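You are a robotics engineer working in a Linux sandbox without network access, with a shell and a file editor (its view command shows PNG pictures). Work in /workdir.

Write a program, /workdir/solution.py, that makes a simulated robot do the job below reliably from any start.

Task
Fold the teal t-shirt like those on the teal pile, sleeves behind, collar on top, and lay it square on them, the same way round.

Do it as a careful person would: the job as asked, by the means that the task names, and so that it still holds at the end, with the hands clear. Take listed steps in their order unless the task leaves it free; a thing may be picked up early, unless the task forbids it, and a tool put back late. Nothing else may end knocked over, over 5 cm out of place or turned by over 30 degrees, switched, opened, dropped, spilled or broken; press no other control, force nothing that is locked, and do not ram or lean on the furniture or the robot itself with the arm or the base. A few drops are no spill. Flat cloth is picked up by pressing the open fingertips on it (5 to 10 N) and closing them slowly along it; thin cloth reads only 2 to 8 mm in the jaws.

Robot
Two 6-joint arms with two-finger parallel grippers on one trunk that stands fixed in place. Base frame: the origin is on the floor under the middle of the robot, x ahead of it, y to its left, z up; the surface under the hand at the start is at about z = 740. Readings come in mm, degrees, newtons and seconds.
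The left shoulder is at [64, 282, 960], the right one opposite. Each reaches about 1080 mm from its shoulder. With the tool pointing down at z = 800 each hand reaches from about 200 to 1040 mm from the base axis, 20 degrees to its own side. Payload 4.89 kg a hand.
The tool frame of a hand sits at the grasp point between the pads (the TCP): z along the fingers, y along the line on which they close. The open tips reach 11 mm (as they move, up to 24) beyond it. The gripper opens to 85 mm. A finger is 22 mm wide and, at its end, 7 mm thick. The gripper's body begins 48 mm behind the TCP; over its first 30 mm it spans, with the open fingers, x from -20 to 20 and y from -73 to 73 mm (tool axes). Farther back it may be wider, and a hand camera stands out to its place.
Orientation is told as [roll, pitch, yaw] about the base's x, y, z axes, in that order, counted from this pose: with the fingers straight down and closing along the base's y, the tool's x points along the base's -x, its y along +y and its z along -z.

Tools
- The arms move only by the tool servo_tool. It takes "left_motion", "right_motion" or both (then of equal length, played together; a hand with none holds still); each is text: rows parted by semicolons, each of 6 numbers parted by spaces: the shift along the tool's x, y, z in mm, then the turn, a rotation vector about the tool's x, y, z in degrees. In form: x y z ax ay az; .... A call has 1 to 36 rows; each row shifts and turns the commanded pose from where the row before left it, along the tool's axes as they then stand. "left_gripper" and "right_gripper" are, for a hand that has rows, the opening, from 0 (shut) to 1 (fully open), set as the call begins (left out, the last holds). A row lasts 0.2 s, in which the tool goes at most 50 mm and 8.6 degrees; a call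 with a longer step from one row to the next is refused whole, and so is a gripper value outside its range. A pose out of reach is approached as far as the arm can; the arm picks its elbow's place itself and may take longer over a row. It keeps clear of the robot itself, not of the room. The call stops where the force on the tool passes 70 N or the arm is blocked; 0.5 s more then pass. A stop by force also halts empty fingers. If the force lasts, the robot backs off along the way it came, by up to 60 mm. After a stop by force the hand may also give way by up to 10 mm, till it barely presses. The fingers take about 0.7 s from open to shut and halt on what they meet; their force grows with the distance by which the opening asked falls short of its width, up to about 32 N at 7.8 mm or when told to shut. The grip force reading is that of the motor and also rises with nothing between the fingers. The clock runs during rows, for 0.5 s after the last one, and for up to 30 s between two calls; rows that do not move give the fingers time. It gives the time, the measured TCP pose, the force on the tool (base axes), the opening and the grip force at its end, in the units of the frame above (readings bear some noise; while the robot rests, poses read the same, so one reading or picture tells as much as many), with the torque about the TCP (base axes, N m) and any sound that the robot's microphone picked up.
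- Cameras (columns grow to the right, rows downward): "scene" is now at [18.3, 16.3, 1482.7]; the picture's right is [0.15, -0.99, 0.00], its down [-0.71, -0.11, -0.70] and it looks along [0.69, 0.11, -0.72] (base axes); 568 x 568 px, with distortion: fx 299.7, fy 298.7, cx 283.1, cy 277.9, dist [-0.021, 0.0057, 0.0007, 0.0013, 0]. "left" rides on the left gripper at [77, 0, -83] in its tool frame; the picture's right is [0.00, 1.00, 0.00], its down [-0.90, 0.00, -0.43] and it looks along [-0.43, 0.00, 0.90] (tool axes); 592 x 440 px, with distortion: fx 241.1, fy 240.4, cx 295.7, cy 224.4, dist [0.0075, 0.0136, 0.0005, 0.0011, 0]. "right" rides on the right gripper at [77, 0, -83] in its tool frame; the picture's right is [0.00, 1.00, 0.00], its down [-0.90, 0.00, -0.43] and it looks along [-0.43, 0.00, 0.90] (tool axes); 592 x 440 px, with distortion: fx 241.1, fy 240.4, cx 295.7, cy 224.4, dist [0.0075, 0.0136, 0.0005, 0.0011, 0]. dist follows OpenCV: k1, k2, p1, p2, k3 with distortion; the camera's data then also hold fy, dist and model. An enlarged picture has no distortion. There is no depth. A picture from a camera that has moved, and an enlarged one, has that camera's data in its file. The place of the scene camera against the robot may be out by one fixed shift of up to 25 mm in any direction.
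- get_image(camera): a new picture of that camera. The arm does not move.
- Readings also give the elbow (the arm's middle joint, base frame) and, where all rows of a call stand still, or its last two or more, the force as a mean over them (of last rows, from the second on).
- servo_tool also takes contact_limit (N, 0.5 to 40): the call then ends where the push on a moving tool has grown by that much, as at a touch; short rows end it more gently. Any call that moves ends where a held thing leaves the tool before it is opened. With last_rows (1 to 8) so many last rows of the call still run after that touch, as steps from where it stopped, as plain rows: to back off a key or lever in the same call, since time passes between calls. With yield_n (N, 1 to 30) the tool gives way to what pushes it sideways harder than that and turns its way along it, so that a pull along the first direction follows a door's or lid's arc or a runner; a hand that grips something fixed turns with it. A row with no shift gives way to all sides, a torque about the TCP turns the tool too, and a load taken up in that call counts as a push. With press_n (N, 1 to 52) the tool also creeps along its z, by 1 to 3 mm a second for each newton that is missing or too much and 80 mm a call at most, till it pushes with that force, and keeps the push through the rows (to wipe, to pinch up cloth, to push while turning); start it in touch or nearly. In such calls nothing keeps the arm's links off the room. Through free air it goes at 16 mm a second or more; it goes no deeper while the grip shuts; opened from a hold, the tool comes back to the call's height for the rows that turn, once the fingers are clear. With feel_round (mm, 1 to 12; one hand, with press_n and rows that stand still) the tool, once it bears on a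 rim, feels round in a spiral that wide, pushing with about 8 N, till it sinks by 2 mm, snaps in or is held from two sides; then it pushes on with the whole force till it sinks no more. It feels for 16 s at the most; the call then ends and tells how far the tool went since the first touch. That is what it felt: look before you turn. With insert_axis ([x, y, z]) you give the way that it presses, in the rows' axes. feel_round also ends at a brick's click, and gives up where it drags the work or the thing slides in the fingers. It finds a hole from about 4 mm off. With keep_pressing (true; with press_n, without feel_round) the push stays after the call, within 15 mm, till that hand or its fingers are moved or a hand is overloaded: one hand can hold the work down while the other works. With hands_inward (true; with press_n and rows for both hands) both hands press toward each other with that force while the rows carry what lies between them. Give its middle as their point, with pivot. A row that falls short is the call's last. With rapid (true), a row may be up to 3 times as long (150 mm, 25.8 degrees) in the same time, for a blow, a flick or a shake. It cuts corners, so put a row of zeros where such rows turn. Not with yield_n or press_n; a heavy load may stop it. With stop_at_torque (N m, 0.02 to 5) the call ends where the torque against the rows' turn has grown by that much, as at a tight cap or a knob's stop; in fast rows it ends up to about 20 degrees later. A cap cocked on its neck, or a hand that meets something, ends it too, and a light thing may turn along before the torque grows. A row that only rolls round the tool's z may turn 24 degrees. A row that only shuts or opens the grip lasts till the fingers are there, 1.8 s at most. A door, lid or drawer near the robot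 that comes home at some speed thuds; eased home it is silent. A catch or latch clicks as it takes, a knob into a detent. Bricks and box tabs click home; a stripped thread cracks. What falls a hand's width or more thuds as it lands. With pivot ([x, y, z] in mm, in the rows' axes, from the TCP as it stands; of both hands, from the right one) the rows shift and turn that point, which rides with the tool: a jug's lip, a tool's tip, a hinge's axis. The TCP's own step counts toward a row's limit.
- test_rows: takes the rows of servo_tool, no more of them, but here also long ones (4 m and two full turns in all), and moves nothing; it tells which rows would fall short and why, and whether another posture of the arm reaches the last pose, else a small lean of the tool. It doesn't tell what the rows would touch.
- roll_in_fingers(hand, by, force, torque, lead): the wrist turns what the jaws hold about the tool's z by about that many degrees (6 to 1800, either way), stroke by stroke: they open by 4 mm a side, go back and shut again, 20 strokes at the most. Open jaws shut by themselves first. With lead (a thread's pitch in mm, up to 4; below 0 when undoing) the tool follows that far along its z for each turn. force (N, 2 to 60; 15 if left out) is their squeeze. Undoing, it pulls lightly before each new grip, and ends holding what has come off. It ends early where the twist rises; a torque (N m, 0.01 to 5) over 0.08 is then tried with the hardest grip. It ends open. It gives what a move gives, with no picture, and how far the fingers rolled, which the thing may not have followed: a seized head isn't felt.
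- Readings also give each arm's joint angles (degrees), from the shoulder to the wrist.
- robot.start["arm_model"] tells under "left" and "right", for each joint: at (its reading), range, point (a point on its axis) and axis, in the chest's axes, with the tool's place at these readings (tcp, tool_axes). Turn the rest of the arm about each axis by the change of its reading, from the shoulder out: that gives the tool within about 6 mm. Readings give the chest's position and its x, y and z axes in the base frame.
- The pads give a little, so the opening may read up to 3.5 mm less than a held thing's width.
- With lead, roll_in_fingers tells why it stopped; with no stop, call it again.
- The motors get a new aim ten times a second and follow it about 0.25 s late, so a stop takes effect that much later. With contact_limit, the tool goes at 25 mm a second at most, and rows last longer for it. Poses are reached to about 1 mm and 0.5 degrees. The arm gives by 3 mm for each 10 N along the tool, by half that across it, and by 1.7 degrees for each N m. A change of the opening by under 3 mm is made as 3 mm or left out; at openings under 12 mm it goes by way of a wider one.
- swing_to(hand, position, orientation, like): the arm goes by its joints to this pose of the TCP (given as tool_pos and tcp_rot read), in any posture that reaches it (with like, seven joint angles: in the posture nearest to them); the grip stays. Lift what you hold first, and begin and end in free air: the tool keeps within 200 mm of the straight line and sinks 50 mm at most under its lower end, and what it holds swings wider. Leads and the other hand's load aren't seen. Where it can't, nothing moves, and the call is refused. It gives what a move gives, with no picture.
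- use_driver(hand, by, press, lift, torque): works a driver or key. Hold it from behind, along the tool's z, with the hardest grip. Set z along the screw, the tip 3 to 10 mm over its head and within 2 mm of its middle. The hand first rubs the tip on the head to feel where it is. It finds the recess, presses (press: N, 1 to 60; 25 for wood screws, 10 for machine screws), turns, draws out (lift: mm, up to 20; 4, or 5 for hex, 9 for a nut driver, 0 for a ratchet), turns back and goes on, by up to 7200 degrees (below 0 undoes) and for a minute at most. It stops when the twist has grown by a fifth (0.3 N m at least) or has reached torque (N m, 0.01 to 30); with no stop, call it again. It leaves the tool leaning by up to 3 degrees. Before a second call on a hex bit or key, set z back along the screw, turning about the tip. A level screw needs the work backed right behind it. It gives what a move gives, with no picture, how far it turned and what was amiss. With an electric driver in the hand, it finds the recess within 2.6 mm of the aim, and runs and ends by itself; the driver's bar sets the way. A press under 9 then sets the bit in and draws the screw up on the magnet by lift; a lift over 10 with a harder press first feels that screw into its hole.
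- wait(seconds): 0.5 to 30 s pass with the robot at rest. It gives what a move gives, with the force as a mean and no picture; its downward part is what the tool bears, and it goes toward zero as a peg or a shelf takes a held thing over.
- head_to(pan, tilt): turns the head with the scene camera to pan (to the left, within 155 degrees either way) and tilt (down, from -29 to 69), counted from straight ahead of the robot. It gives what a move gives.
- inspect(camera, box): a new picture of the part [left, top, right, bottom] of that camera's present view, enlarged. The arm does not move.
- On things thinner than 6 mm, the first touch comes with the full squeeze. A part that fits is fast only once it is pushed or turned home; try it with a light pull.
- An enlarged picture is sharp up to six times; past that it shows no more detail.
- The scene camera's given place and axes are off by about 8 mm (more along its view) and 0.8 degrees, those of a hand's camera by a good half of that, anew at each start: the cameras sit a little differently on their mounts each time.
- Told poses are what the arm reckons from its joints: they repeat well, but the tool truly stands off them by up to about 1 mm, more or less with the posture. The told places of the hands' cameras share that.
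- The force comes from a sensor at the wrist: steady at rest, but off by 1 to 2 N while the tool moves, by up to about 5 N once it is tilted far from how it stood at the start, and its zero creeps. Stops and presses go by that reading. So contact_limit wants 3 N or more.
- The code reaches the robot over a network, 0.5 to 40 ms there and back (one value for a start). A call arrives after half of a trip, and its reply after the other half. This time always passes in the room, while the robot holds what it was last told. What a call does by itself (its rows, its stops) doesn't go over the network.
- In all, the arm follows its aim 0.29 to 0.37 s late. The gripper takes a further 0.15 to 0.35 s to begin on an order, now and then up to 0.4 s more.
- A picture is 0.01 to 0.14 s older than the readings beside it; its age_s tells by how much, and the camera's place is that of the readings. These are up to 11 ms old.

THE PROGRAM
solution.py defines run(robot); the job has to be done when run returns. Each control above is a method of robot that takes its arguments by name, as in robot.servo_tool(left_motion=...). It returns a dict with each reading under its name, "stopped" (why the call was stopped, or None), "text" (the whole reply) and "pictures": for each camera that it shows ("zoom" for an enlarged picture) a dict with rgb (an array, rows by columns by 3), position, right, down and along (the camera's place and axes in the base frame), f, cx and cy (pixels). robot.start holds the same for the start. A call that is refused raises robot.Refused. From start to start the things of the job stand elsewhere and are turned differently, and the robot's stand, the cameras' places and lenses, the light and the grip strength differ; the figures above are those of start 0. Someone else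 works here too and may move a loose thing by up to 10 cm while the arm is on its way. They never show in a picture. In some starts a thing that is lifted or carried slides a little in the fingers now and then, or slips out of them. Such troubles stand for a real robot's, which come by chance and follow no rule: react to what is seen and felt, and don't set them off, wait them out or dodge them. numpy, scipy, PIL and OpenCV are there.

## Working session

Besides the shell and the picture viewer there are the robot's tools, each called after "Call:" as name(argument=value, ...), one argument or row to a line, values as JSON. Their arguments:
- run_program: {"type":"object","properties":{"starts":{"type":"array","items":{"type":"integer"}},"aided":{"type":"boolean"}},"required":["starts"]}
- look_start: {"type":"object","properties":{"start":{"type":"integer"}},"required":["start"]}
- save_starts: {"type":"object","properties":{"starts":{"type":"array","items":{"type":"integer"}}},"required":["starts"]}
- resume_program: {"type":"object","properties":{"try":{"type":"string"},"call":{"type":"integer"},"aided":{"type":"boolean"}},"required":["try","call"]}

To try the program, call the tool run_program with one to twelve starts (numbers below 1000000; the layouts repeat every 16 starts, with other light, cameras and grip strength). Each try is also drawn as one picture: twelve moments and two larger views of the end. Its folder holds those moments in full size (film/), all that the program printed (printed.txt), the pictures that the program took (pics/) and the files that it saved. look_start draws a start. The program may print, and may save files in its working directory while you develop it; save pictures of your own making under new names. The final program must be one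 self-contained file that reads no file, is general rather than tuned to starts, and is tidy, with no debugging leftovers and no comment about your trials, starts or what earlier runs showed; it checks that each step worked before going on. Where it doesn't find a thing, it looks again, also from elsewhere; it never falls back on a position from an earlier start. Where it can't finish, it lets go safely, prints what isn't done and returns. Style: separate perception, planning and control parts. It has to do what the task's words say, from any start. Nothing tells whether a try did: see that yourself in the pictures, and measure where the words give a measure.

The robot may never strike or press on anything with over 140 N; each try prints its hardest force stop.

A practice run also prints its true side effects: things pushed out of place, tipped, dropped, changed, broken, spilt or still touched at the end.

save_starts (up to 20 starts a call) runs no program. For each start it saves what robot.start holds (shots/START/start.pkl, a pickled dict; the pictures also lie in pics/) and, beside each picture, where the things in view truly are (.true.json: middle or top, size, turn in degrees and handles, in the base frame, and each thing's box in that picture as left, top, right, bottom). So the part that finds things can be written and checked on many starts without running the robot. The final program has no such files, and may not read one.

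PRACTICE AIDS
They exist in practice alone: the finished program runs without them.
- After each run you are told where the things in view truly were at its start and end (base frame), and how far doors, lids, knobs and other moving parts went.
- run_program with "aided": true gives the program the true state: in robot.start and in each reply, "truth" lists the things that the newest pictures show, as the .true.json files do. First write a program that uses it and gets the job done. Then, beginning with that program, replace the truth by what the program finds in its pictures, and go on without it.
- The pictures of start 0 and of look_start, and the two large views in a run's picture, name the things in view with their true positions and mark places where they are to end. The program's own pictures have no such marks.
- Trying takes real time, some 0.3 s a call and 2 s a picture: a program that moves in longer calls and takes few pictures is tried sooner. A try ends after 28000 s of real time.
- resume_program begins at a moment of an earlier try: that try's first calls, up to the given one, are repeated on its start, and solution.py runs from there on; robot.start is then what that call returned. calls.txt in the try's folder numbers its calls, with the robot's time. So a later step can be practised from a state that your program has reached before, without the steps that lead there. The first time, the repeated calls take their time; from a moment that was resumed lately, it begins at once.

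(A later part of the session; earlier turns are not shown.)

```bash
cd /workdir; cat src/a_head.py src/b_geometry.py src/c_perception.py
```

```text
"""Spread a crumpled t-shirt, fold it like those on the pile and lay it on them.

The parts: geometry, perception (pictures to outlines and poses), planning (outlines to
grasps and paths), control (paths to robot calls) and the job that strings them together.
Lengths are in mm and angles in degrees, in the robot's base frame.
"""
import itertools
from dataclasses import dataclass

import cv2
import numpy as np
from scipy import ndimage, optimize
from scipy.spatial.transform import Rotation

HANDS = ("left", "right")
SIDE = {"left": 1, "right": -1}
NOMINAL_TABLE_Z = 740.0


class Trouble(Exception):
    """A step went wrong in a way that a new look and a new try may mend."""


# ----------------------------------------------------------------------------------------
# Geometry
# ----------------------------------------------------------------------------------------
# A pose is [x, y, z, yaw, lean_x, lean_y]: the fingers point down, are turned by yaw about
# the vertical and then leaned toward (lean_x, lean_y) by that vector's length.

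FINGERS_DOWN = np.diag([-1.0, 1.0, -1.0])
FULL_OPENING, PINCH_OPENING = 85.0, 40.0


def heading(angle):
    """The level unit vector at this angle from the x axis."""
    a = np.radians(angle)
    return np.stack([np.cos(a), np.sin(a)], -1)


def bearing(v):
    v = np.asarray(v)
    return np.degrees(np.arctan2(v[..., 1], v[..., 0]))


def wrap(angle, period=360.0):
    return (angle + period / 2) % period - period / 2


def norm(v):
    return np.linalg.norm(v, axis=-1)


def unit(v):
    return v / np.maximum(norm(v), 1e-9)[..., None]


def dot(a, b):
    return (a * b).sum(-1)


def joined(*parts):
    """Vectors made of these parts, one for each entry of the parts."""
    return np.stack(np.broadcast_arrays(*parts), -1).astype(float)


def turned(points, angle):
    c, s = heading(angle)
    return np.asarray(points, float) @ np.array([[c, s], [-s, c]])


def at_height(points, z):
    return joined(*np.moveaxis(np.asarray(points), -1, 0), z)


def axes_of(poses):
    """The tool's axes, as the columns of a matrix."""
    flat = np.reshape(poses, (-1, 6))
    lean = Rotation.from_rotvec(joined(flat[:, 5], -flat[:, 4], 0), degrees=True)
    yaw = Rotation.from_rotvec(joined(0, 0, flat[:, 3]), degrees=True)
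    return ((lean * yaw).as_matrix() @ FINGERS_DOWN).reshape(*np.shape(poses)[:-1], 3, 3)


def pose_of(position, axes, yaw_near):
    lean = unit(axes[:2, 2]) * np.degrees(np.arccos(np.clip(-axes[2, 2], -1, 1)))
    yaw = bearing(-(FINGERS_DOWN @ axes_of([0, 0, 0, 0, *lean]).T @ axes)[:2, 0])
    return np.array([*position, yaw_near + wrap(yaw - yaw_near), *lean])


def tip_reach(opening):
    """How far the fingertips stand beyond the TCP; they swing on 57 mm links."""
    sine = opening / 114.3 - 0.1
    return 11 + 57.15 * (np.sqrt(1 - sine ** 2) - 0.765)


def raised(poses, by):
    return poses + [0, 0, by, 0, 0, 0]


def tip_of(poses):
    return poses[..., :3] + tip_reach(0) * axes_of(poses)[..., 2]


def tip_pose(tip, yaw, lean, floor, opening=0.0):
    """The pose with the fingertips here, or as much higher as keeps them off the floor."""
    poses = joined(*np.moveaxis(tip, -1, 0), yaw, *np.moveaxis(lean, -1, 0))
    axes = axes_of(poses)
    lowest = poses[..., 2] - 11 * np.abs(axes[..., 2, 0]) - (opening / 2 + 7) * np.abs(axes[..., 2, 1])
    poses[..., :3] -= tip_reach(opening) * axes[..., 2]
    poses[..., 2] += np.maximum(floor - lowest, 0.0)
    return poses


def evenly(polygon, spacing):
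    """Points at even steps round a closed polygon."""
    ring = np.vstack([polygon, polygon[:1]])
    run = np.concatenate([[0], np.cumsum(np.linalg.norm(np.diff(ring, axis=0), axis=1))])
    at = np.arange(0, run[-1], spacing)
    return np.stack([np.interp(at, run, ring[:, i]) for i in (0, 1)], -1)


def hull_of(points):
    return cv2.convexHull(np.asarray(points, np.float32))[:, 0].astype(float)


class Arm:
    """Reach and bulk of one arm in its elbow-up posture. The right arm is worked out mirrored."""

    HAND_BALLS = np.array([[0, 0, -170], [0, 0, -100], [0, 35, -42], [0, -35, -42], [77, 0, -83]])
    RADII = np.array([72] * 5 + [62, 55, 52, 52] + [50, 50] + [48, 55, 35, 35, 30])

    def __init__(self, hand, model, chest):
        self.mirror = np.array([1.0, SIDE[hand], 1.0])
        point = (np.array(model["point"]) + chest) * self.mirror
        axis = np.array(model["axis"]) * self.mirror
        tcp = (np.array(model["tcp"]) + chest) * self.mirror
        out = axis[1] * np.sign(axis[1] @ (point[0] - point[1]))
        flange = point[5] + axis[5] * ((point[6] - point[5]) @ axis[5])
        self.root = np.array([*point[0, :2], point[1, 2]])
        self.base = (self.root * self.mirror)[:2]
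        self.upper = norm(np.cross(point[3] - point[1], out))
        self.fore = norm(np.cross(point[4] - point[3], out))
        self.wrist = norm(flange - point[5])
        self.tool = norm(tcp - flange)
        self.inset = (self.root - flange) @ out
        self.limits = np.array(model["range"])[[1, 3, 4, 6]] + [4, -4]

    def azimuth(self, places):
        """The way the arm points when its hand is over these places."""
        d = np.asarray(places)[..., :2] - self.base
        return bearing(d) + self.mirror[1] * np.degrees(np.arcsin(self.inset / np.maximum(norm(d), self.inset)))

    def posture(self, poses):
        """How far inside its reach the arm is at these poses, and the centres of balls that cover it."""
        axes = axes_of(poses) * self.mirror[:, None]
        x, z, tcp, up = axes[..., 0], axes[..., 2], poses[..., :3] * self.mirror, np.array([0, 0, 1.0])
        flange = tcp - self.tool * z
        pan = self.mirror[1] * self.azimuth(flange * self.mirror)
        ahead, out = at_height(heading(pan), 0), at_height(heading(pan + 90), 0)
        link = unit(np.cross(z, out))
        wrist = flange - self.wrist * link - self.root
        span = np.hypot(dot(wrist, ahead), wrist[..., 2])
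        elbow = np.arccos(np.clip((span ** 2 - self.upper ** 2 - self.fore ** 2) / (2 * self.upper * self.fore), -1, 1))
        lift = (np.arctan2(dot(wrist, ahead), wrist[..., 2])
                - np.arctan2(self.fore * np.sin(elbow), self.upper + self.fore * np.cos(elbow)))
        bend = (np.degrees(lift + elbow - np.arctan2(dot(link, ahead), link[..., 2])) + 166) % 360 - 76
        roll = np.degrees(np.arctan2(dot(np.cross(link, x), z), -dot(link, x)))
        joints = joined(np.degrees(lift), np.degrees(elbow), bend, roll)
        margin = np.min([self.upper + self.fore - 8 - span, span - 160,
                         norm((flange - self.root)[..., :2]) - self.inset - 70,
                         500 * (0.88 - np.abs(dot(z, out))), 5 * (200 - np.abs(poses[..., 3] - self.mirror[1] * pan)),
                         5 * np.minimum(joints - self.limits[:, 0], self.limits[:, 1] - joints).min(-1)], axis=0)
        upper = self.upper * (np.sin(lift)[..., None] * ahead + np.cos(lift)[..., None] * up)
        fore = wrist + self.inset * out - upper
        balls = [self.root + share * upper - self.inset * out for share in np.linspace(0, 1, 5)]
        balls += [self.root + upper + share * fore for share in np.linspace(0, 1, 4)]
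        balls += [self.root + wrist, flange] + [tcp + axes @ ball for ball in self.HAND_BALLS]
        return margin, np.stack(balls, -2) * self.mirror

    def pose_at(self, tips, yaw, floor):
        """The poses that put the shut fingertips here, leaned outward as far as the reach calls for."""
        azimuth = self.azimuth(tips)
        ahead, rise = dot(tips[..., :2] - self.base, heading(azimuth)), tips[..., 2] - self.root[2]
        down = self.tool + tip_reach(0)
        hand, arm, distance = np.hypot(self.wrist, down), self.upper + self.fore - 45, np.hypot(ahead, rise)
        spread = np.arccos(np.clip((distance ** 2 + hand ** 2 - arm ** 2) / (2 * distance * hand), -1, 1))
        lean = np.degrees(np.arctan2(ahead, -rise) - np.arctan2(self.wrist, down) - np.maximum(spread, 0.3))
        lean = np.clip(lean, 0, np.maximum(30 + 0.4 * (tips[..., 2] - floor), 30))
        return tip_pose(tips, np.clip(yaw, azimuth - 155, azimuth + 155), lean[..., None] * heading(azimuth), floor)


@dataclass
class Rect:
    """A level rectangle; its length lies along its angle."""

    centre: np.ndarray
    angle: float
    length: float
    width: float

    def place(self, local):
        return self.centre + turned(local, self.angle)

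    def local(self, points):
        return turned(np.asarray(points) - self.centre, -self.angle)

    def corners(self, grow=0.0):
        """Front left, front right, back right, back left."""
        a, b = self.length / 2 + grow, self.width / 2 + grow
        return self.place([[a, b], [a, -b], [-a, -b], [-a, b]])

    def depth(self, points):
        """How far inside these points are; below zero outside."""
        over = np.abs(self.local(points)) - [self.length / 2, self.width / 2]
        return -np.linalg.norm(np.maximum(over, 0), axis=-1) - np.minimum(over.max(-1), 0)


# ----------------------------------------------------------------------------------------
# Perception: cameras, colours, table and pile
# ----------------------------------------------------------------------------------------

CELL = 2.0
NOMINAL_FOLDED = (365.0, 280.0)


class Camera:
    """A picture with its geometry. A mending is [base shift, mount shift, mount turn]."""

    def __init__(self, picture, mending=None):
        self.picture = picture
        self.rgb = np.ascontiguousarray(picture["rgb"])
        self.axes = np.stack([picture["right"], picture["down"], picture["along"]], 1).astype(float)
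        self.position = np.array(picture["position"], float)
        if mending is not None:
            self.position += mending[:3] + self.axes @ mending[3:6]
            self.axes = self.axes @ cv2.Rodrigues(np.radians(mending[6:]))[0]
        self.focal = np.array([picture["f"], picture.get("fy", picture["f"])], float)
        self.middle = np.array([picture["cx"], picture["cy"]], float)
        self.dist = np.array(picture["dist"], float) if picture.get("dist") is not None else np.zeros(5)

    def project(self, points):
        p = (np.asarray(points, float) - self.position) @ self.axes
        depth = np.maximum(p[..., 2], 1e-3)
        x, y = np.clip(p[..., 0] / depth, -2, 2), np.clip(p[..., 1] / depth, -2, 2)
        k1, k2, p1, p2, k3 = self.dist
        r2 = x * x + y * y
        gain = 1 + r2 * (k1 + r2 * (k2 + r2 * k3))
        bent = np.stack([x * gain + 2 * p1 * x * y + p2 * (r2 + 2 * x * x),
                         y * gain + p1 * (r2 + 2 * y * y) + 2 * p2 * x * y], -1)
        return self.middle + self.focal * bent

    def sample(self, image, points):
        """The image's values at a grid of points in the room, and which of them are in view."""
        uv = self.project(points).astype(np.float32)
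        height, width = image.shape[:2]
        seen = (uv[..., 0] > 1) & (uv[..., 0] < width - 2) & (uv[..., 1] > 1) & (uv[..., 1] < height - 2)
        return cv2.remap(image, uv[..., 0], uv[..., 1], cv2.INTER_LINEAR, borderMode=cv2.BORDER_REPLICATE), seen

    def cast(self, points, z):
        """Where the lines of sight through these points meet the level plane at z."""
        d = np.asarray(points, float) - self.position
        return (self.position + d * ((z - self.position[2]) / d[..., 2:]))[..., :2]

    def box_round(self, points, border):
        uv = self.project(points)
        size = np.array(self.rgb.shape[1::-1])
        low, high = np.clip(uv.min(0) - border, 0, size - 24), np.clip(uv.max(0) + border, 24, size)
        return [int(v) for v in (*low, *high)]


def white_of(rgb):
    """The colour of the light, from the bright and nearly grey parts of a picture."""
    c = rgb[::3, ::3].reshape(-1, 3).astype(np.float32)
    grey = c[(np.ptp(c, axis=1) < 0.16 * c.max(1)) & (c.max(1) < 253)]
    if len(grey) < 50:
        return np.ones(3, np.float32)
    white = np.median(grey[grey[:, 1] >= np.percentile(grey[:, 1], 70)], 0)
    return white / white[1]


def balanced(rgb):
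    return cv2.GaussianBlur(rgb.astype(np.float32), (0, 0), 0.8) / white_of(rgb) + 3


def is_teal(colour):
    r, g, b = np.moveaxis(colour, -1, 0)
    return (g - r > 0.115 * (g + r)) & (b - g < 0.5 * (g - r)) & (b > r) & (g > 20)


def is_orange(colour):
    r, g, b = np.moveaxis(colour, -1, 0)
    return (r - b > 0.22 * (r + b)) & (g > b * 1.25) & (r > 45)


def disc(radius):
    n = 2 * int(round(radius / CELL)) + 1
    return cv2.getStructuringElement(cv2.MORPH_ELLIPSE, (n, n))


def opened(mask, radius):
    return cv2.morphologyEx(mask.astype(np.uint8), cv2.MORPH_OPEN, disc(radius)) > 0


def grown(mask, radius):
    return cv2.dilate(mask.astype(np.uint8), disc(radius)) > 0


def blobs(mask, least_area):
    """The connected parts of a mask, largest first."""
    _, label, stats, _ = cv2.connectedComponentsWithStats(mask.astype(np.uint8))
    area = stats[1:, cv2.CC_STAT_AREA] * CELL ** 2
    return [label == i + 1 for i in np.argsort(-area) if area[i] >= least_area]


class PlaneView:
    """A picture resampled on a grid in a plane; masks are indexed [first axis, second axis]."""

    def __init__(self, camera, low, high, to_room):
        self.camera = camera
        self.low = np.array(low, float)
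        spans = [np.arange(a, b, CELL) for a, b in zip(low, high)]
        self.grid = np.stack(np.meshgrid(*spans, indexing="ij"), -1)
        self.colour, self.seen = camera.sample(balanced(camera.rgb), to_room(self.grid))
        self.teal = is_teal(self.colour) & self.seen
        self.orange = is_orange(self.colour) & self.seen

    @classmethod
    def level(cls, camera, low, high, z):
        return cls(camera, low, high, lambda grid: at_height(grid, z))

    def cloth(self):
        """Teal cloth together with the print on it."""
        teal = opened(self.teal, 3)
        both = (teal | (self.orange & grown(teal, 14))).astype(np.uint8)
        both = cv2.morphologyEx(both, cv2.MORPH_CLOSE, disc(4)) > 0
        holes = ndimage.binary_fill_holes(both) & ~both
        return both | (holes & ~grown(opened(holes, 22), 22))

    def inside(self, polygon):
        mask = np.zeros(self.seen.shape, np.uint8)
        cells = np.round((np.asarray(polygon) - self.low) / CELL * 8).astype(np.int32)
        return cv2.fillPoly(mask, [cells[:, ::-1].copy()], 1, shift=3) > 0

    def outline(self, mask):
        found, _ = cv2.findContours(mask.astype(np.uint8), cv2.RETR_EXTERNAL, cv2.CHAIN_APPROX_NONE)
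        return self.low + CELL * max(found, key=len)[:, 0, ::-1]

    def value_at(self, image, points):
        cells = np.moveaxis((np.asarray(points) - self.low) / CELL, -1, 0)
        return ndimage.map_coordinates(image, cells, order=1, mode="nearest")

    def logo(self, mask):
        """The middle of the largest orange spot on this cloth, or None."""
        r, _, b = np.moveaxis(self.colour, -1, 0)
        warmth = (r - b) / (r + b)
        warmth = np.maximum(warmth - np.median(warmth[mask]), 0) * ~grown(~mask, 6)
        warmth = cv2.GaussianBlur(warmth.astype(np.float32), (0, 0), 9 / CELL)
        if warmth.max() < 0.25:
            return None
        peak = self.grid[np.unravel_index(warmth.argmax(), warmth.shape)]
        return self.grid[(warmth > 0.65 * warmth.max()) & (norm(self.grid - peak) < 45)].mean(0)

    def way_to_collar(self, mask, logo):
        """The angle that points from the lettering to the logo above it."""
        red = self.colour[..., 0] / self.colour[..., 1]
        distance = norm(self.grid - logo)
        near = ~grown(~mask, 12) & (distance > 42) & (distance < 112)
        ink = np.maximum(red[near] - np.median(red[mask]) - 0.08, 0) + 1e-9
        return bearing(logo - np.average(self.grid[near], 0, ink))


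def find_table(view, seed):
    """The table top's bounds (low, high), searched outward from a point on it."""
    shade = cv2.GaussianBlur(np.log(view.colour[..., 1]), (0, 0), 1.5)
    usable = ~grown(~view.seen, 8) & ~grown(view.cloth(), 25)
    seed = np.round((seed - view.low) / CELL).astype(int)
    bounds = [[max(s - 110, 0), s + 110] for s in seed]
    for axis in (0, 1, 0):
        step = np.abs(np.roll(shade, 4, axis) - np.roll(shade, -4, axis)) > 0.09
        low, high = bounds[1 - axis]
        band = slice(low + 15, high - 15)
        edge, valid = [m[:, band] if axis == 0 else m[band].T for m in (step & usable, usable)]
        stop = (edge.sum(1) > 0.7 * valid.sum(1)) & (valid.sum(1) > 25)
        sight = (view.seen[:, band] if axis == 0 else view.seen[band].T).mean(1)
        stop |= sight < 0.15
        stop[[0, -1]] = True
        lines = np.flatnonzero(stop)
        bounds[axis] = [lines[lines < seed[axis]].max() - 3, lines[lines > seed[axis]].min() + 3]
    low, high = view.low + CELL * np.array(bounds).T
    return low, high


def box_shadow(camera, rect, bottom, top, z, grow=0.0):
    """The outline that a box hides on the level plane at z."""
    corners = rect.corners(grow)
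    cast = camera.cast(np.vstack([at_height(corners, bottom), at_height(corners, top)]), z)
    return hull_of(cast)


def pile_shadow(camera, pile, bottom, top, z):
    """The outline that the pile hides on the level plane at z. Its rounded edges and its shoulders fall away."""
    a, b = pile.length / 2, pile.width / 2 - 2
    rim = np.array([[2 - a, b, top - 4], [a - 40, b, top - 4], [a - 12, 0.54 * b, top - 14]])
    rim = np.vstack([rim, rim * [1, -1, 1]])
    places = pile.place(rim[:, :2])
    return hull_of(camera.cast(np.vstack([at_height(places, bottom), np.c_[places, rim[:, 2]]]), z))


def fit_pile(view, outline, guess, bottom, top):
    """The pile whose shadow best follows this outline, and the share of its edge that does."""
    def gaps(p):
        hull = pile_shadow(view.camera, Rect(p[:2], *p[2:]), bottom, top, top)
        along = np.roll(hull, -1, 0) - hull
        normal = along[:, ::-1] * [1, -1] / np.linalg.norm(along, axis=1, keepdims=True)
        edge = (outline @ normal.T - (hull * normal).sum(1)).max(1)
        return np.append(edge, np.tile(0.1 * (p[3:] - [guess.length, guess.width]), 10))

    def slopes(p):
        return np.stack([(gaps(p + d) - gaps(p - d)) / 0.4 for d in 0.2 * np.eye(5)], 1)

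    p = np.array([*guess.centre, guess.angle, guess.length, guess.width])
    for scale in (10.0, 3.0):
        p = optimize.least_squares(gaps, p, slopes, loss="cauchy", f_scale=scale, max_nfev=15).x
    pile = Rect(p[:2], wrap(p[2]), *p[3:])
    rim = evenly(pile_shadow(view.camera, pile, bottom, top, top), 10)
    return pile, np.mean(np.linalg.norm(rim[:, None] - outline, axis=2).min(1) < 10)


def find_pile(view, place, bottom, top):
    """The folded shirt near a place in a view of the plane at its top: its rectangle and its fit, or None.

    The rectangle's angle points to the collar.
    """
    for mask in blobs(view.cloth(), 40000):
        near = mask & (norm(view.grid - place) < 200)
        logo = view.logo(near) if near.sum() > 5000 else None
        if logo is not None:
            angle = view.way_to_collar(mask, logo)
            guess = Rect(logo - 6 * heading(angle), angle, *NOMINAL_FOLDED)
            outline = view.outline(mask)[::3]
            outline = outline[guess.depth(outline) > -90]
            if len(outline) > 30:
                return fit_pile(view, outline, guess, bottom, top)
    return None


def likely_piles(view):
    """Places worth a closer look: the middle of each piece of cloth, and the prints on it."""
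    places = []
    for mask in blobs(view.cloth(), 40000):
        spots = blobs(grown(view.orange & mask, 30), 2500)
        for part in [*spots[:2], mask]:
            place = view.grid[part].mean(0)
            places += [place] if all(norm(place - other) > 90 for other in places) else []
    return places


def find_fingertip(camera, pose):
    """The end of the nearer shut finger as (point in the room, pixel where it shows), or None."""
    across, closing, along = axes_of(pose).T
    point = tip_of(pose)
    point += 7 * closing * np.sign(closing @ (camera.position - point))
    span = np.arange(-75, 75, 0.5)
    grid = point + span[:, None, None] * along + span[None, :, None] * across
    light, _ = camera.sample(balanced(camera.rgb)[..., 1], grid)
    light = np.maximum(light / np.percentile(light, 70), 0.36)
    sideways = ndimage.gaussian_filter(light, (6, 2), order=(0, 1))
    endways = ndimage.gaussian_filter(light, (2, 7), order=(1, 0))
    edges = np.stack([-np.roll(sideways, (16, 22), (0, 1)), np.roll(sideways, (16, -22), (0, 1)), endways])
    score = (edges.min(0) + 0.2 * edges.sum(0))[30:-30, 30:-30]
    cell = np.add(np.unravel_index(np.argmax(score), score.shape), 30)
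    return (point, camera.project(grid[tuple(cell)])) if edges[:, cell[0], cell[1]].min() > 0.012 else None


def fit_mending(sightings):
    """The scene camera's mending from (picture, point in the room, pixel) triples."""
    spread = np.array([14.0] * 3 + [7.0] * 3 + [0.7] * 3)

    def misses(mending):
        out = [mending / spread]
        for picture, point, pixel in sightings:
            camera = Camera(picture, mending)
            out.append((camera.project(point) - pixel) * np.linalg.norm(point - camera.position) / camera.focal)
        return np.concatenate(out)

    return optimize.least_squares(misses, np.zeros(9), loss="soft_l1", f_scale=2.0).x
```

```bash
cd /workdir; cat src/d_shirt.py
```

```text
# ----------------------------------------------------------------------------------------
# Perception: the shirt
# ----------------------------------------------------------------------------------------
# The shirt's own frame: x runs from the hem to the collar, whose two points lie at x = 0.

SHOULDER = np.array([-60.0, 207.0])
CUFF = np.array([-178.0, 358.0])
HEM_CORNER = np.array([-677.0, 235.0])
LOGO = np.array([-163.0, 0.0])
HALF_SHIRT = np.array([[-21, 0], [-17, 50], [0, 75], [-14, 93], SHOULDER, CUFF, [-295, 278], [-276, 235], HEM_CORNER])
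SHIRT_MIDDLE = np.array([-330.0, 0.0])


def shirt_outline(limits=(-np.inf, np.inf), spacing=14):
    """Points round the flat shirt when what lies beyond these limits of y is folded under."""
    outline = evenly(np.vstack([HALF_SHIRT, HALF_SHIRT[:0:-1] * [1, -1]]), 4)
    outline[:, 1] = np.clip(outline[:, 1], *limits)
    return evenly(outline, spacing)


def top_edge_at(y):
    return np.interp(abs(y), HALF_SHIRT[:6, 1], HALF_SHIRT[:6, 0])


class Patch:
    """The cloth as it shows in a plane."""

    def __init__(self, view, mask):
        self.view, self.mask = view, mask
        self.area = mask.sum() * CELL ** 2
        self.centre = view.grid[mask].mean(0)
        self.outline = view.outline(mask)
        inner, outer = (cv2.distanceTransform(m.astype(np.uint8), cv2.DIST_L2, 3) for m in (mask, ~mask))
        self.distance = (outer - inner) * CELL / 0.955
        self.logo = view.logo(mask)

    @classmethod
    def largest(cls, view, hidden):
        found = blobs(opened(view.cloth() & ~hidden, 5), 4000)
        return cls(view, ndimage.binary_fill_holes(found[0])) if found else None

    def gap(self, points):
        """How far outside the cloth these points lie; below zero inside."""
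        return self.view.value_at(self.distance, points)

    def edge_from(self, point, direction):
        """The first place on the cloth's edge on the way from a point inside it."""
        way = point + np.arange(0, 400.0)[:, None] * direction
        return way[np.argmax(self.gap(way) > 0)]

    def inside_edge(self, point, angle, inset):
        """The place that lies this far inside the cloth's edge, on the line through a point near that edge."""
        return self.edge_from(point - 45 * heading(angle), heading(angle)) - inset * heading(angle)

    def inward(self, point):
        near = self.mask & (np.linalg.norm(self.view.grid - point, axis=-1) < 50)
        return unit(self.view.grid[near].mean(0) - point)

    def corners(self):
        """The points where the outline stands out most, the sharpest first."""
        filled = cv2.GaussianBlur(self.mask.astype(np.float32), (0, 0), 22 / CELL)
        bluntness = self.view.value_at(filled, self.outline)
        chosen = []
        for i in np.argsort(bluntness):
            if bluntness[i] < 0.47 and all(np.linalg.norm(self.outline[i] - c) > 60 for c in chosen):
                chosen.append(self.outline[i])
        return np.array(chosen)


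class ShirtFit:
    """The flat shirt's outline laid over a patch, with a little stretch and shear allowed."""

    def __init__(self, patch, limits=(-np.inf, np.inf)):
        self.patch = patch
        self.points, self.fine = shirt_outline(limits), shirt_outline(limits, 4)
        self.weights = np.where(np.abs(self.points[:, 1]) > HEM_CORNER[1] + 4, 0.4, 1.0)
        self.body = np.array([[x, y] for x in np.arange(-640, -80, 68) for y in np.linspace(-180, 180, 5)])
        self.body[:, 1] = np.clip(self.body[:, 1], limits[0] + 30, limits[1] - 30)
        self.logo = patch.logo
        self.params = max((self.refined(guess) for guess in self.guesses()), key=self.merit)
        self.angle = self.params[2]
        self.gaps = patch.gap(self.place(self.points))
        self.share = np.average(np.abs(self.gaps) < 12, weights=self.weights)
        self.face_up = self.logo is not None and norm(self.place(LOGO) - self.logo) < 45

    def place(self, local, params=None):
        x, y, angle, longer, wider, shear = self.params if params is None else params
        strained = (np.asarray(local, float) - SHIRT_MIDDLE) @ np.array([[1 + longer, shear], [shear, 1 + wider]])
        return turned(strained, angle) + [x, y]

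    def guesses(self):
        steps = np.arange(-120, 121, 12.0)
        centres = self.patch.centre + np.stack(np.meshgrid(steps, steps), -1).reshape(-1, 2)
        local = np.vstack([self.points[::3], self.body[::2]]) - SHIRT_MIDDLE
        count, found = len(self.points[::3]), []
        for angle in range(0, 360, 5):
            cells = ((centres[:, None] + turned(local, angle) - self.patch.view.low) / CELL).astype(int)
            gap = self.patch.distance[tuple(np.moveaxis(np.clip(cells, 0, np.subtract(self.patch.mask.shape, 1)), -1, 0))]
            score = np.average(np.exp(-(gap[:, :count] / 18) ** 2), axis=1, weights=self.weights[::3])
            score += 0.5 * (gap[:, count:] < 0).mean(1)
            if self.logo is not None:
                miss = np.linalg.norm(centres + turned(LOGO - SHIRT_MIDDLE, angle) - self.logo, axis=1)
                score += 0.3 * (miss < 45)
            found.append((score.max(), *centres[score.argmax()], angle))
        guesses = []
        for _, x, y, angle in sorted(found, reverse=True):
            if len(guesses) < 3 and all(abs(wrap(angle - g[2])) > 25 for g in guesses):
                guesses.append([x, y, angle, 0, 0, 0])
        return guesses

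    def refined(self, guess):
        def misses(params):
            edge = self.patch.gap(self.place(self.points, params)) * self.weights
            logo = self.place(LOGO, params) - self.logo if self.logo is not None else np.zeros(2)
            return np.concatenate([edge, np.tile(logo, 2), np.tile(params[3:] * 120, 5)])

        most = np.array([np.inf, np.inf, np.inf, 0.06, 0.09, 0.07])
        return optimize.least_squares(misses, guess, bounds=(-most, most), loss="cauchy", f_scale=7.0, max_nfev=20,
                                      x_scale=[1, 1, 0.2, 0.004, 0.004, 0.004]).x

    def merit(self, params):
        edge = np.exp(-(self.patch.gap(self.place(self.points, params)) / 12) ** 2)
        filled = self.patch.gap(self.place(self.body, params)) < 0
        logo = self.logo is not None and norm(self.place(LOGO, params) - self.logo) < 45
        return np.average(edge, weights=self.weights) + 0.5 * filled.mean() + 0.3 * logo

    def misfit_near(self, local, radius=45):
        """How far the cloth's edge strays from the shirt's outline round a point of it."""
        return np.abs(self.gaps[np.linalg.norm(self.points - local, axis=1) < radius]).max()

    def covers(self, local):
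        return self.patch.gap(self.place([local]))[0] < 0

    def landmark(self, local, radius):
        """The shirt's frame, fitted anew to the cloth's edge round one point of its outline alone."""
        points = self.fine[norm(self.fine - local) < radius] - local
        rough = np.array([*self.place(local), self.angle])

        def misses(shift):
            edge = self.patch.gap(rough[:2] + shift[:2] + turned(points, rough[2] + shift[2]))
            return np.concatenate([edge, shift * [0.1, 0.1, 0.5]])

        tries = [optimize.least_squares(misses, [*(side * heading(self.angle + 90)), 0.0], loss="soft_l1", f_scale=4.0,
                                        max_nfev=15) for side in (-24, 0, 24)]
        x, y, angle = rough + min(tries, key=lambda found: found.cost).x
        return Rect([x, y] - turned(local, angle), angle, 0, 0)


def hanging_patch(camera, centre, angle, pile_corners):
    """The cloth in the upright plane through the fingertips, as [drop, way along the hands' line]."""
    along, down = np.append(heading(angle), 0), np.array([0, 0, -1.0])
    view = PlaneView(camera, (-40, -520), (860, 520), lambda g: centre + g[..., :1] * down + g[..., 1:] * along)
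    normal, rays = np.cross(along, down), pile_corners - camera.position
    hits = camera.position + rays * ((centre - camera.position) @ normal / (rays @ normal))[:, None] - centre
    return Patch.largest(view, view.inside(hull_of(np.stack([hits @ down, hits @ along], -1))))
```

```bash
cd /workdir; cat src/e_planning.py
```

```text
# ----------------------------------------------------------------------------------------
# Planning
# ----------------------------------------------------------------------------------------
# A path is a list of legs; a leg is (mm a row, {hand: pose}). A leg without poses is a pause.

FAST, CARRY, LAY, SLOW = 130.0, 75.0, 48.0, 20.0
STILL = (SLOW, {})
LOOKOUT = {hand: np.array([500.0, SIDE[hand] * 350, 1180, 0, 0, 0]) for hand in HANDS}
ASIDE = {hand: np.array([380.0, SIDE[hand] * 560, 1150, 0, 0, 0]) for hand in HANDS}
UPRIGHT_REACH = 905.0
LAYER = 3.5
STRIP_INSET = 45.0


def shortfall(margin, wanted):
    return np.maximum(wanted - margin, 0.0) ** 2


@dataclass
class Bench:
    """The table top, the pile on it and the arms that work there."""

    arms: dict
    low: np.ndarray
    high: np.ndarray
    z: float
    pile: Rect = None
    pile_top: float = None

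    def on_table(self, places):
        return np.minimum(places - self.low, self.high - places).min(-1)

    def room(self, places):
        """How far cloth at these places is from the wall, the pile, falling off and being out of sight."""
        edges = np.minimum(places - self.low + [120, 0], self.high - places + [-30, 50]).min(-1)
        sight = 1.3 * places[..., 0] + 60 - np.abs(places[..., 1])
        return np.minimum(np.minimum(edges, sight), -self.pile.depth(places) - 20)

    def reach(self, places, z):
        """The least margin of the hands at these places: to the end of their reach and to each other."""
        margin = np.min([self.arms[hand].margin(place, z) for hand, place in places.items()], axis=0)
        if len(places) == 1:
            return margin
        left, right = (places[hand] for hand in HANDS)
        apart = np.minimum(gap_to_segment(left, self.arms["right"].base, right),
                           gap_to_segment(right, self.arms["left"].base, left))
        uncrossed = np.abs(wrap(bearing(left - right) - 90)) < 105
        return np.minimum(margin, np.where(uncrossed, apart - 150, -500))

    def pinch_cost(self, places):
        """How awkward it is to pinch the cloth at these places."""
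        cost = 3 * shortfall(self.reach(places, self.z), 30)
        for hand, place in places.items():
            cost += 0.3 * shortfall(UPRIGHT_REACH - np.linalg.norm(place - self.arms[hand].base, axis=-1), 0)
            cost += 3 * shortfall(self.on_table(place), 45)
        return cost

    def pair_cost(self, a, b):
        return np.minimum(self.pinch_cost({"left": a, "right": b}), self.pinch_cost({"left": b, "right": a}))

    def middle(self):
        """The middle of the wider stretch of table beside the pile, as far as both hands reach it."""
        ys = self.pile.corners()[:, 1]
        ends = max((self.low[1], ys.min()), (ys.max(), self.high[1]), key=lambda e: e[1] - e[0])
        return np.array([np.clip(self.low[0] + 280, 560, 720), np.mean(np.clip(ends, -650, 650))])


@dataclass
class Hold:
    """How the hands hold the cloth: span apart on a line, each turned by its twist against that line."""

    twist: dict
    span: float

    def places(self, centre, angle):
        return {hand: centre + SIDE[hand] * self.span / 2 * heading(angle) for hand in self.twist}

    def poses(self, arms, station, floor):
        """The poses at a station [x, y, z, the line's angle], or None if one is out of reach."""
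        poses = {}
        for hand, place in self.places(station[:2], station[3]).items():
            yaw = station[3] + self.twist[hand] if len(self.twist) == 2 else arms[hand].azimuth(place)
            poses[hand] = arms[hand].pose_at([*place, station[2]], yaw, floor)
        return poses if all(pose is not None for pose in poses.values()) else None

    def path(self, arms, start, legs, floor):
        """The path from one station through legs of (mm a row, station), or None."""
        path = []
        for step, end in legs:
            extent = np.linalg.norm(end[:3] - start[:3]) + np.radians(abs(end[3] - start[3])) * self.span / 2
            count = max(1, int(np.ceil(extent / (2.9 * step))))
            path += [(step, self.poses(arms, start + (end - start) * (i + 1) / count, floor)) for i in range(count)]
            start = end
        return path if all(poses is not None for _, poses in path) else None


def hold_of(poses):
    """The hold and its station for hands at these poses."""
    tips = np.array([tip_of(poses[hand]) for hand in HANDS if hand in poses])
    line = tips[0, :2] - tips[-1, :2]
    angle = 90 + wrap(bearing(line) - 90) if len(tips) == 2 else 90.0
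    hold = Hold({hand: pose[3] - angle for hand, pose in poses.items()}, float(np.linalg.norm(line)))
    return hold, np.array([*tips.mean(0), angle])


def plan_sightings(arms, view, table, z):
    """Sets of poses whose shut fingertips show against the bare table."""
    low, high = table
    green = view.colour[..., 1]
    top = view.seen & np.all((view.grid > low) & (view.grid < high), axis=-1)
    bare = ~grown(~top | (green < 0.7 * np.median(green[top])), 70)
    eye = view.camera.position
    places = view.grid[::20, ::20][bare[::20, ::20]]
    behind = view.camera.cast(at_height(places, z + 45), z)
    places = places[(view.value_at(bare.astype(np.float32), behind) > 0.9) & (np.abs(bearing(places - eye[:2])) < 38)]
    usable = {}
    for hand in HANDS:
        distance = np.linalg.norm(places - arms[hand].base, axis=1)
        usable[hand] = places[(distance > 380) & (distance < 820) & (places[:, 0] > 470)]
    sets, taken = [], np.array([[650.0, 0.0]])
    for _ in range(4):
        poses, limit = {}, usable["left"][:, 1].max(initial=-1000) - 300
        for hand in HANDS[::-1]:
            free = usable[hand][SIDE[hand] * (usable[hand][:, 1] - limit) > 0]
            if len(free):
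                spot = free[np.argmax(np.linalg.norm(free[:, None] - taken, axis=2).min(1))]
                taken, limit = np.vstack([taken, spot]), spot[1] + 290
                sight = np.append(spot, z + 40) - eye
                steep = max(0.0, np.degrees(np.arctan2(-sight[2], np.hypot(*sight[:2]))) - 44)
                poses[hand] = tip_pose(eye + sight, bearing(sight) + 90 * SIDE[hand], -steep * unit(sight[:2]), z, 0)
        sets.append(poses)
    return sets


def plan_pinch(arm, place, closing, surface, leeway, yaw_cost):
    """The pose that sets both open fingertips on the surface; they close along the given way, give or take."""
    away = heading(arm.azimuth(place))
    options = []
    for turn in np.arange(-leeway, leeway + 1, 15):
        for yaw in (wrap(closing + turn + 90), wrap(closing + turn - 90)):
            for lean in (0, 12, 22, 32):
                cost = abs(turn) + 0.8 * lean + yaw_cost(yaw) + 0.2 * abs(yaw - bearing(away))
                options.append((cost, yaw, lean * heading(yaw) * np.sign(heading(yaw) @ away)))
    for _, yaw, lean in sorted(options, key=lambda option: option[0]):
        pose = tip_pose(np.append(place, surface), yaw, lean, surface)
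        if arm.reaches(pose) and arm.reaches(raised(pose, 110)) and lowest_of_hand(pose) > surface + 8:
            return pose
    return None


def plan_pinches(bench, grasps, surface, leeway, later_angle=90.0):
    """The poses for grasps {hand: (place, closing way)}, or None if they can't be made."""
    places = {hand: place for hand, (place, _) in grasps.items()}
    if bench.reach(places, surface) < -15 or min(bench.on_table(place) for place in places.values()) < 8:
        return None
    line = places["left"] - places["right"] if len(places) == 2 else np.array([0.0, 1000.0])
    turn = wrap(later_angle - bearing(line))
    poses = {}
    for hand, (place, closing) in grasps.items():
        def yaw_cost(yaw, hand=hand):
            camera_inward = heading(yaw) @ line * SIDE[hand] > 0
            return 0.3 * max(abs(yaw + turn) - 90, 0) + (500 if camera_inward and np.linalg.norm(line) < 340 else 0)

        poses[hand] = plan_pinch(bench.arms[hand], place, closing, surface, leeway, yaw_cost)
    return poses if all(pose is not None for pose in poses.values()) else None


def plan_pair(bench, first, second, surface, leeway):
    """The poses for two grasps, by whichever hands suit them, or None."""
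    orders = sorted((dict(zip(hands, (first, second))) for hands in (HANDS, HANDS[::-1])),
                    key=lambda grasps: bench.pinch_cost({hand: g[0] for hand, g in grasps.items()}))
    return next(filter(None, (plan_pinches(bench, grasps, surface, leeway) for grasps in orders)), None)


def corner_grasp(patch, corner):
    inward = patch.inward(corner)
    return corner + 22 * inward, bearing(inward)


def plan_one_corner(bench, patch, surface, skip):
    """One hand's pose on a part of the cloth that stands out and is not known only as a high part's shadow."""
    def merit(corner):
        facing = -patch.inward(corner) @ unit(corner - patch.view.camera.position[:2])
        heaped = patch.area < 90000 and np.ptp(patch.outline, axis=0).max() < 450
        return np.linalg.norm(corner - patch.centre) - (300 * max(facing, 0) if heaped else 0)

    found = []
    for corner in [*sorted(patch.corners(), key=merit, reverse=True), *patch.outline[::25]]:
        grasp = corner_grasp(patch, corner)
        for hand in sorted(HANDS, key=lambda h: np.linalg.norm(grasp[0] - bench.arms[h].base)):
            poses = plan_pinches(bench, {hand: grasp}, surface, 90)
            if poses:
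                found.append(poses)
                break
        if len(found) > skip:
            break
    return found[-1] if found else None


def ends_and_apex(points):
    """The two points farthest apart, the one nearer the apex first, and the apex farthest from their line."""
    hull = hull_of(points)
    apart = np.linalg.norm(hull[:, None] - hull, axis=2)
    a, b = hull[list(np.unravel_index(apart.argmax(), apart.shape))]
    apex = hull[np.abs((hull - a) @ turned(unit(b - a), 90)).argmax()]
    return (a, b, apex) if np.linalg.norm(a - apex) < np.linalg.norm(b - apex) else (b, a, apex)


def plan_two_corners(bench, patch, by_ends):
    """Poses on the two ends of a drawn-out shirt, or else on its apex and one end."""
    near, far, apex = ends_and_apex(patch.outline)
    for pair in [(near, far)] if by_ends else [(apex, near), (apex, far)]:
        poses = plan_pair(bench, *(corner_grasp(patch, corner) for corner in pair), bench.z + LAYER, 90)
        if poses and np.linalg.norm(pair[0] - pair[1]) > 280:
            return poses
    return None


def spreading_grasps(fit):
    """The shirt's edges that lie clear at both ends, as {name: two grasps}."""
    ends = {}
    for side in (1, -1):
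        flip = np.array([1, side])
        if fit.misfit_near(HEM_CORNER * flip, 40) < 16:
            ends["hem", side] = corner_grasp(fit.patch, min(
                fit.patch.corners(), key=lambda c: np.linalg.norm(c - fit.place(HEM_CORNER * flip))))[0]
        for y in (SHOULDER[1] - 70, SHOULDER[1] - 15):
            point = np.array([top_edge_at(y), y * side])
            if fit.misfit_near(point, 35) < 14:
                ends["top", side] = fit.inside_edge(point, [1, 0], 22)
    edges = {"left side": (("hem", 1), ("top", 1)), "right side": (("hem", -1), ("top", -1)),
             "hem": (("hem", 1), ("hem", -1)), "shoulders": (("top", 1), ("top", -1))}
    return {name: [(ends[end], bearing(ends[pair[0]] - ends[pair[1]]) + 90) for end in pair]
            for name, pair in edges.items() if all(end in ends for end in pair)}


def fold_line_ends(y):
    return np.array([[top_edge_at(y), y], [HEM_CORNER[0], y]])


def fold_grasps(fit, top_y, hem_y):
    """The grasps at the two ends of a lengthwise fold."""
    top = fit.inside_edge(fold_line_ends(top_y)[0], [1, 0], 22)
    hem = fit.inside_edge(fold_line_ends(hem_y)[1], [-1, 0], 17)
    return [(place, bearing(top - hem) + 90) for place in (top, hem)]


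def lay_legs(centre, angle, trail, length, surface, drag, step):
    """The stations between which hanging cloth is laid down so that it trails from the hands."""
    start = np.array([*(centre + trail * (length + drag)), surface + length + 25, angle])
    return [(CARRY, start), (step, np.array([*centre, surface + 10, angle]))]


def plan_lay(bench, hold, station, outline, sides, later_cost, drag, step):
    """The cost of the best place to lay the hanging cloth, and the path that does it; None if there is none.

    The outline is given as [drop, way along the hands' line]. Of the sides {side: cost}, 1 brings
    the face that looks at the robot to the top. later_cost tells what a place means for the next steps.
    """
    length = outline[:, 0].max()
    angles = np.arange(-10, 191, 10) if len(hold.twist) == 2 else np.arange(0, 360, 15)
    x, y, angle, side = (a.ravel() for a in np.meshgrid(
        np.arange(bench.low[0] + 20, 1080, 25), np.arange(max(bench.low[1], -700), min(bench.high[1], 800), 25),
        angles, list(sides)))
    centre, along, trail = np.stack([x, y], -1), heading(angle), heading(angle + 90 * side)
    ends = hold.places(centre, angle)
    reach = np.minimum(bench.reach(ends, bench.z),
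                       bench.reach(hold.places(centre + trail * (length + drag), angle), bench.z + length + 25))
    keep = (reach > -10) & np.all([bench.on_table(place) > 15 for place in ends.values()], axis=0)
    centre, along, trail, angle, side, reach = (a[keep] for a in (centre, along, trail, angle, side, reach))

    def place(point):
        return centre + point[0] * trail + point[1] * along

    rim = np.array([place(point) for point in evenly(hull_of(outline), 90)])
    cost = 2 * shortfall(reach, 30) + 2 * shortfall(bench.room(rim).min(0), 15) + later_cost(place)
    cost += 0.4 * shortfall(bench.on_table(rim), 0).mean(0) + 0.003 * ((rim.mean(0) - bench.middle()) ** 2).sum(1)
    cost += np.where(side > 0, sides.get(1, 0), sides.get(-1, 0))
    for i in np.argsort(cost)[:200:4]:
        line = angle[i] if len(hold.twist) == 2 else station[3]
        legs = lay_legs(centre[i], line, trail[i], length, bench.z, drag, step)
        carry = hold.path(bench.arms, station, legs[:1], bench.z + 5)
        lay = carry and hold.path(bench.arms, legs[0][1], legs[1:], bench.z + 5)
        if lay:
            return cost[i], carry + [STILL] + lay
    return None


def plan_showing(bench, hold, station):
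    """The path that lifts the cloth and lets it hang free before the camera."""
    height = 700 if len(hold.twist) == 2 else 790
    for x in (680, 620, 560, 500):
        shown = np.array([x, np.clip(bench.middle()[1], -200, 200), bench.z + height, 90])
        lifted = station + [0.1, 0.1, 0.3, 0] * (shown - station)
        wide = Hold(hold.twist, 800.0 if len(hold.twist) == 2 else 0.0)
        path = hold.path(bench.arms, station, [(CARRY, lifted), (FAST * 0.8, shown)], bench.z)
        if path and wide.poses(bench.arms, shown, bench.z):
            return path
    return None


def plan_spreading_lay(bench, hold, station, hanging, fold_y):
    """The path that lays the shown cloth down so that the grasps that come next are within reach."""
    outline = hanging.outline[::4].clip([0, -np.inf])
    sides = {1: 0.0, -1: 0.0}
    if len(hold.twist) == 1:
        outline = np.array([[0, 0], [150, 110], [outline[:, 0].max(), 70], [outline[:, 0].max(), -70], [150, -110]])
        pairs, sides = [[[20, 0], [outline[:, 0].max() - 20, 0]]], {1: 0.0}
    else:
        fit = ShirtFit(hanging)
        near, _, apex = ends_and_apex(outline)
        pairs = [(apex, near)]
        if fit.share > 0.4 and hanging.area > 190000:
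            pairs = [fit.place(fold_line_ends(y)).clip([0, -np.inf]) for y in (fold_y, -fold_y)]
            sides[-1 if len(hanging.orange) > 100 else 1] = 15000.0

    def later_cost(place):
        return np.min([bench.pair_cost(place(a), place(b)) for a, b in pairs], axis=0)

    plan = plan_lay(bench, hold, station, outline, sides, later_cost, 60, CARRY if len(pairs) == 1 else LAY)
    return plan and plan[1]


def plan_first_fold(bench, poses, fit, side, pile_goal):
    """The cost and path for lifting the shirt by a fold line and laying it down on that side's flap."""
    hold, station = hold_of(poses)
    half = bench.pile.width / 2
    along = heading(station[3])
    to_body = unit(fit.place([0, -side]) - fit.place([0, 0]))
    collar_left = np.sign(heading(fit.angle) @ along)
    middle = fold_line_ends(half).mean(0)[0]

    def hung(points):
        points = np.asarray(points, float)
        return np.stack([half - side * points[..., 1], collar_left * (points[..., 0] - middle)], -1)

    limits = (-np.inf, half) if side > 0 else (-half, np.inf)
    strip = hung(evenly(hull_of(shirt_outline((-half, half))), 90))
    crossing = {hand: hung([-bench.pile.length, SIDE[hand] * (half - STRIP_INSET)]) for hand in HANDS}

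    def later_cost(place):
        cost = bench.pair_cost(*(place(end) for end in hung(fold_line_ends(-side * half))))
        cost += bench.pinch_cost({hand: place(point) for hand, point in crossing.items()})
        rim = np.array([place(point) for point in strip])
        return cost + 3 * shortfall(-pile_goal.depth(rim).max(0), 25) + 3 * shortfall(bench.on_table(rim).min(0), 10)

    outline = hung(shirt_outline(limits))
    top = station + [*(0.35 * outline[:, 0].max() * to_body), outline[:, 0].max() + 30, 0]
    if hold.poses(bench.arms, top, bench.z) is None:
        top[:2] = (station[:2] + bench.middle()) / 2
    lift = hold.path(bench.arms, station, [(CARRY, top)], bench.z)
    trail_side = int(np.sign(to_body @ turned(along, 90)))
    plan = lift and plan_lay(bench, hold, top, outline, {trail_side: 0.0}, later_cost, 50, LAY)
    return plan and (plan[0], lift + plan[1])


def plan_tuck(bench, poses, to_body, flap):
    """The path that peels the cloth back till the flap hangs free and lays it down again on that flap."""
    hold, station = hold_of(poses)
    back = station + [*((flap + 60) * to_body), flap + 25, 0]
    end = station + [*(-8 * to_body), 10, 0]
    peel = hold.path(bench.arms, station, [(LAY, back)], bench.z)
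    lay = hold.path(bench.arms, back, [(LAY, end)], bench.z + 8)
    return peel and lay and peel + [STILL, STILL] + lay


def cross_grasps(fit, length):
    """The grasps near the two ends of the fold across the strip, this far below the collar."""
    collar = np.mean([fit.inside_edge(np.array([top_edge_at(y), y]), [1, 0], top_edge_at(y))
                      for y in (-110, -30, 0, 30, 110)], axis=0)
    middle = collar - length * heading(fit.angle)
    grasps = {}
    for hand in HANDS:
        outward = heading(fit.angle + 90 * SIDE[hand])
        width = np.median([(fit.patch.edge_from(middle + d * heading(fit.angle), outward) - middle) @ outward
                           for d in (-40, -20, 0, 20, 40)])
        grasps[hand] = middle + (width - STRIP_INSET) * outward, fit.angle
    return grasps


def stacking_legs(bench, pile):
    centre = pile.place([-pile.length / 2 + 15, 0])
    return lay_legs(centre, pile.angle + 90, heading(pile.angle), pile.length - 15, bench.pile_top + 2 * LAYER, 25, SLOW * 1.6)


def plan_stacking(bench, poses, to_collar):
    """The path that lifts the strip by its cross fold and lays it on the pile, hem under, collar first."""
    hold, station = hold_of(poses)
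    legs = stacking_legs(bench, bench.pile)
    for back in (0.8, 0.5, 0.2):
        top = station + [*(back * bench.pile.length * to_collar), 0, 0]
        top[2] = legs[0][1][2] + 20
        carry = hold.path(bench.arms, station, [(LAY, top), (LAY, legs[0][1] + [0, 0, 15, 0])], bench.z)
        lay = hold.path(bench.arms, legs[0][1], legs[1:], bench.pile_top + 3 * LAYER)
        if carry and lay:
            return carry + [STILL] * 3 + lay
    return None


def plan_pile_goal(bench):
    """The nearest place for the pile at which both hands can lay a shirt on it."""
    pile = bench.pile
    hold = Hold(dict.fromkeys(HANDS, 0.0), pile.width - 2 * STRIP_INSET)
    ways = pile.angle + np.concatenate([side + np.arange(-32, 33, 4.0) for side in (90, -90)])
    distances = np.array([0, *range(30, 520, 10)])
    shifts = (distances[:, None, None] * heading(ways)).reshape(-1, 2)
    cost = np.linalg.norm(shifts, axis=1)
    for _, station in stacking_legs(bench, pile):
        for hand, place in hold.places(station[:2] + shifts, station[3]).items():
            cost += shortfall(bench.arms[hand].margin(place, station[2] + 15), np.where(shifts.any(1), 25, 0))
    cost += shortfall(bench.on_table(pile.corners()[:, None] + shifts).min(0), min(5, bench.on_table(pile.corners()).min()))
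    return Rect(pile.centre + shifts[cost.argmin()], pile.angle, pile.length, pile.width)


def plan_push(bench, goal, lean):
    """The hand and its path for sliding the pile toward a goal with the tips of its open fingers, or None."""
    pile, shift = bench.pile, goal - bench.pile.centre
    for normal in sorted(pile.angle + np.arange(0, 360, 90), key=lambda a: abs(wrap(bearing(shift) - a)))[:2]:
        slant = np.clip(wrap(bearing(shift) - normal), -32, 32)
        way = heading(normal + slant)
        depth = (pile.width if abs(wrap(normal - pile.angle, 180)) > 45 else pile.length) / 2 + 11
        contact = pile.centre - way * depth / np.cos(np.radians(slant))
        start, end = contact - 35 * way, contact + way * (shift @ way)
        for hand in sorted(HANDS, key=lambda h: np.linalg.norm(contact - bench.arms[h].base)):
            arm = bench.arms[hand]
            outward = np.sign(heading(normal) @ (contact - arm.base))
            for tilt, yaw in itertools.product((lean, 0, 15 * outward, 30 * outward), (normal + 180, normal)):
                poses = [tip_pose(np.append(place, bench.z), wrap(yaw), tilt * heading(normal), bench.z + 5, FULL_OPENING)
                         for place in (start, end, end - 25 * way)]
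                above = [raised(pose, 150) for pose in (poses[0], poses[2])]
                if (shift @ way > 10 and all(arm.reaches(pose) for pose in poses + above)
                        and lowest_of_hand(poses[0]) > bench.z + 15):
                    legs = zip((FAST, LAY, SLOW, SLOW, CARRY), (above[0], *poses, above[1]))
                    return hand, [(step, {hand: pose}) for step, pose in legs]
    return None
```

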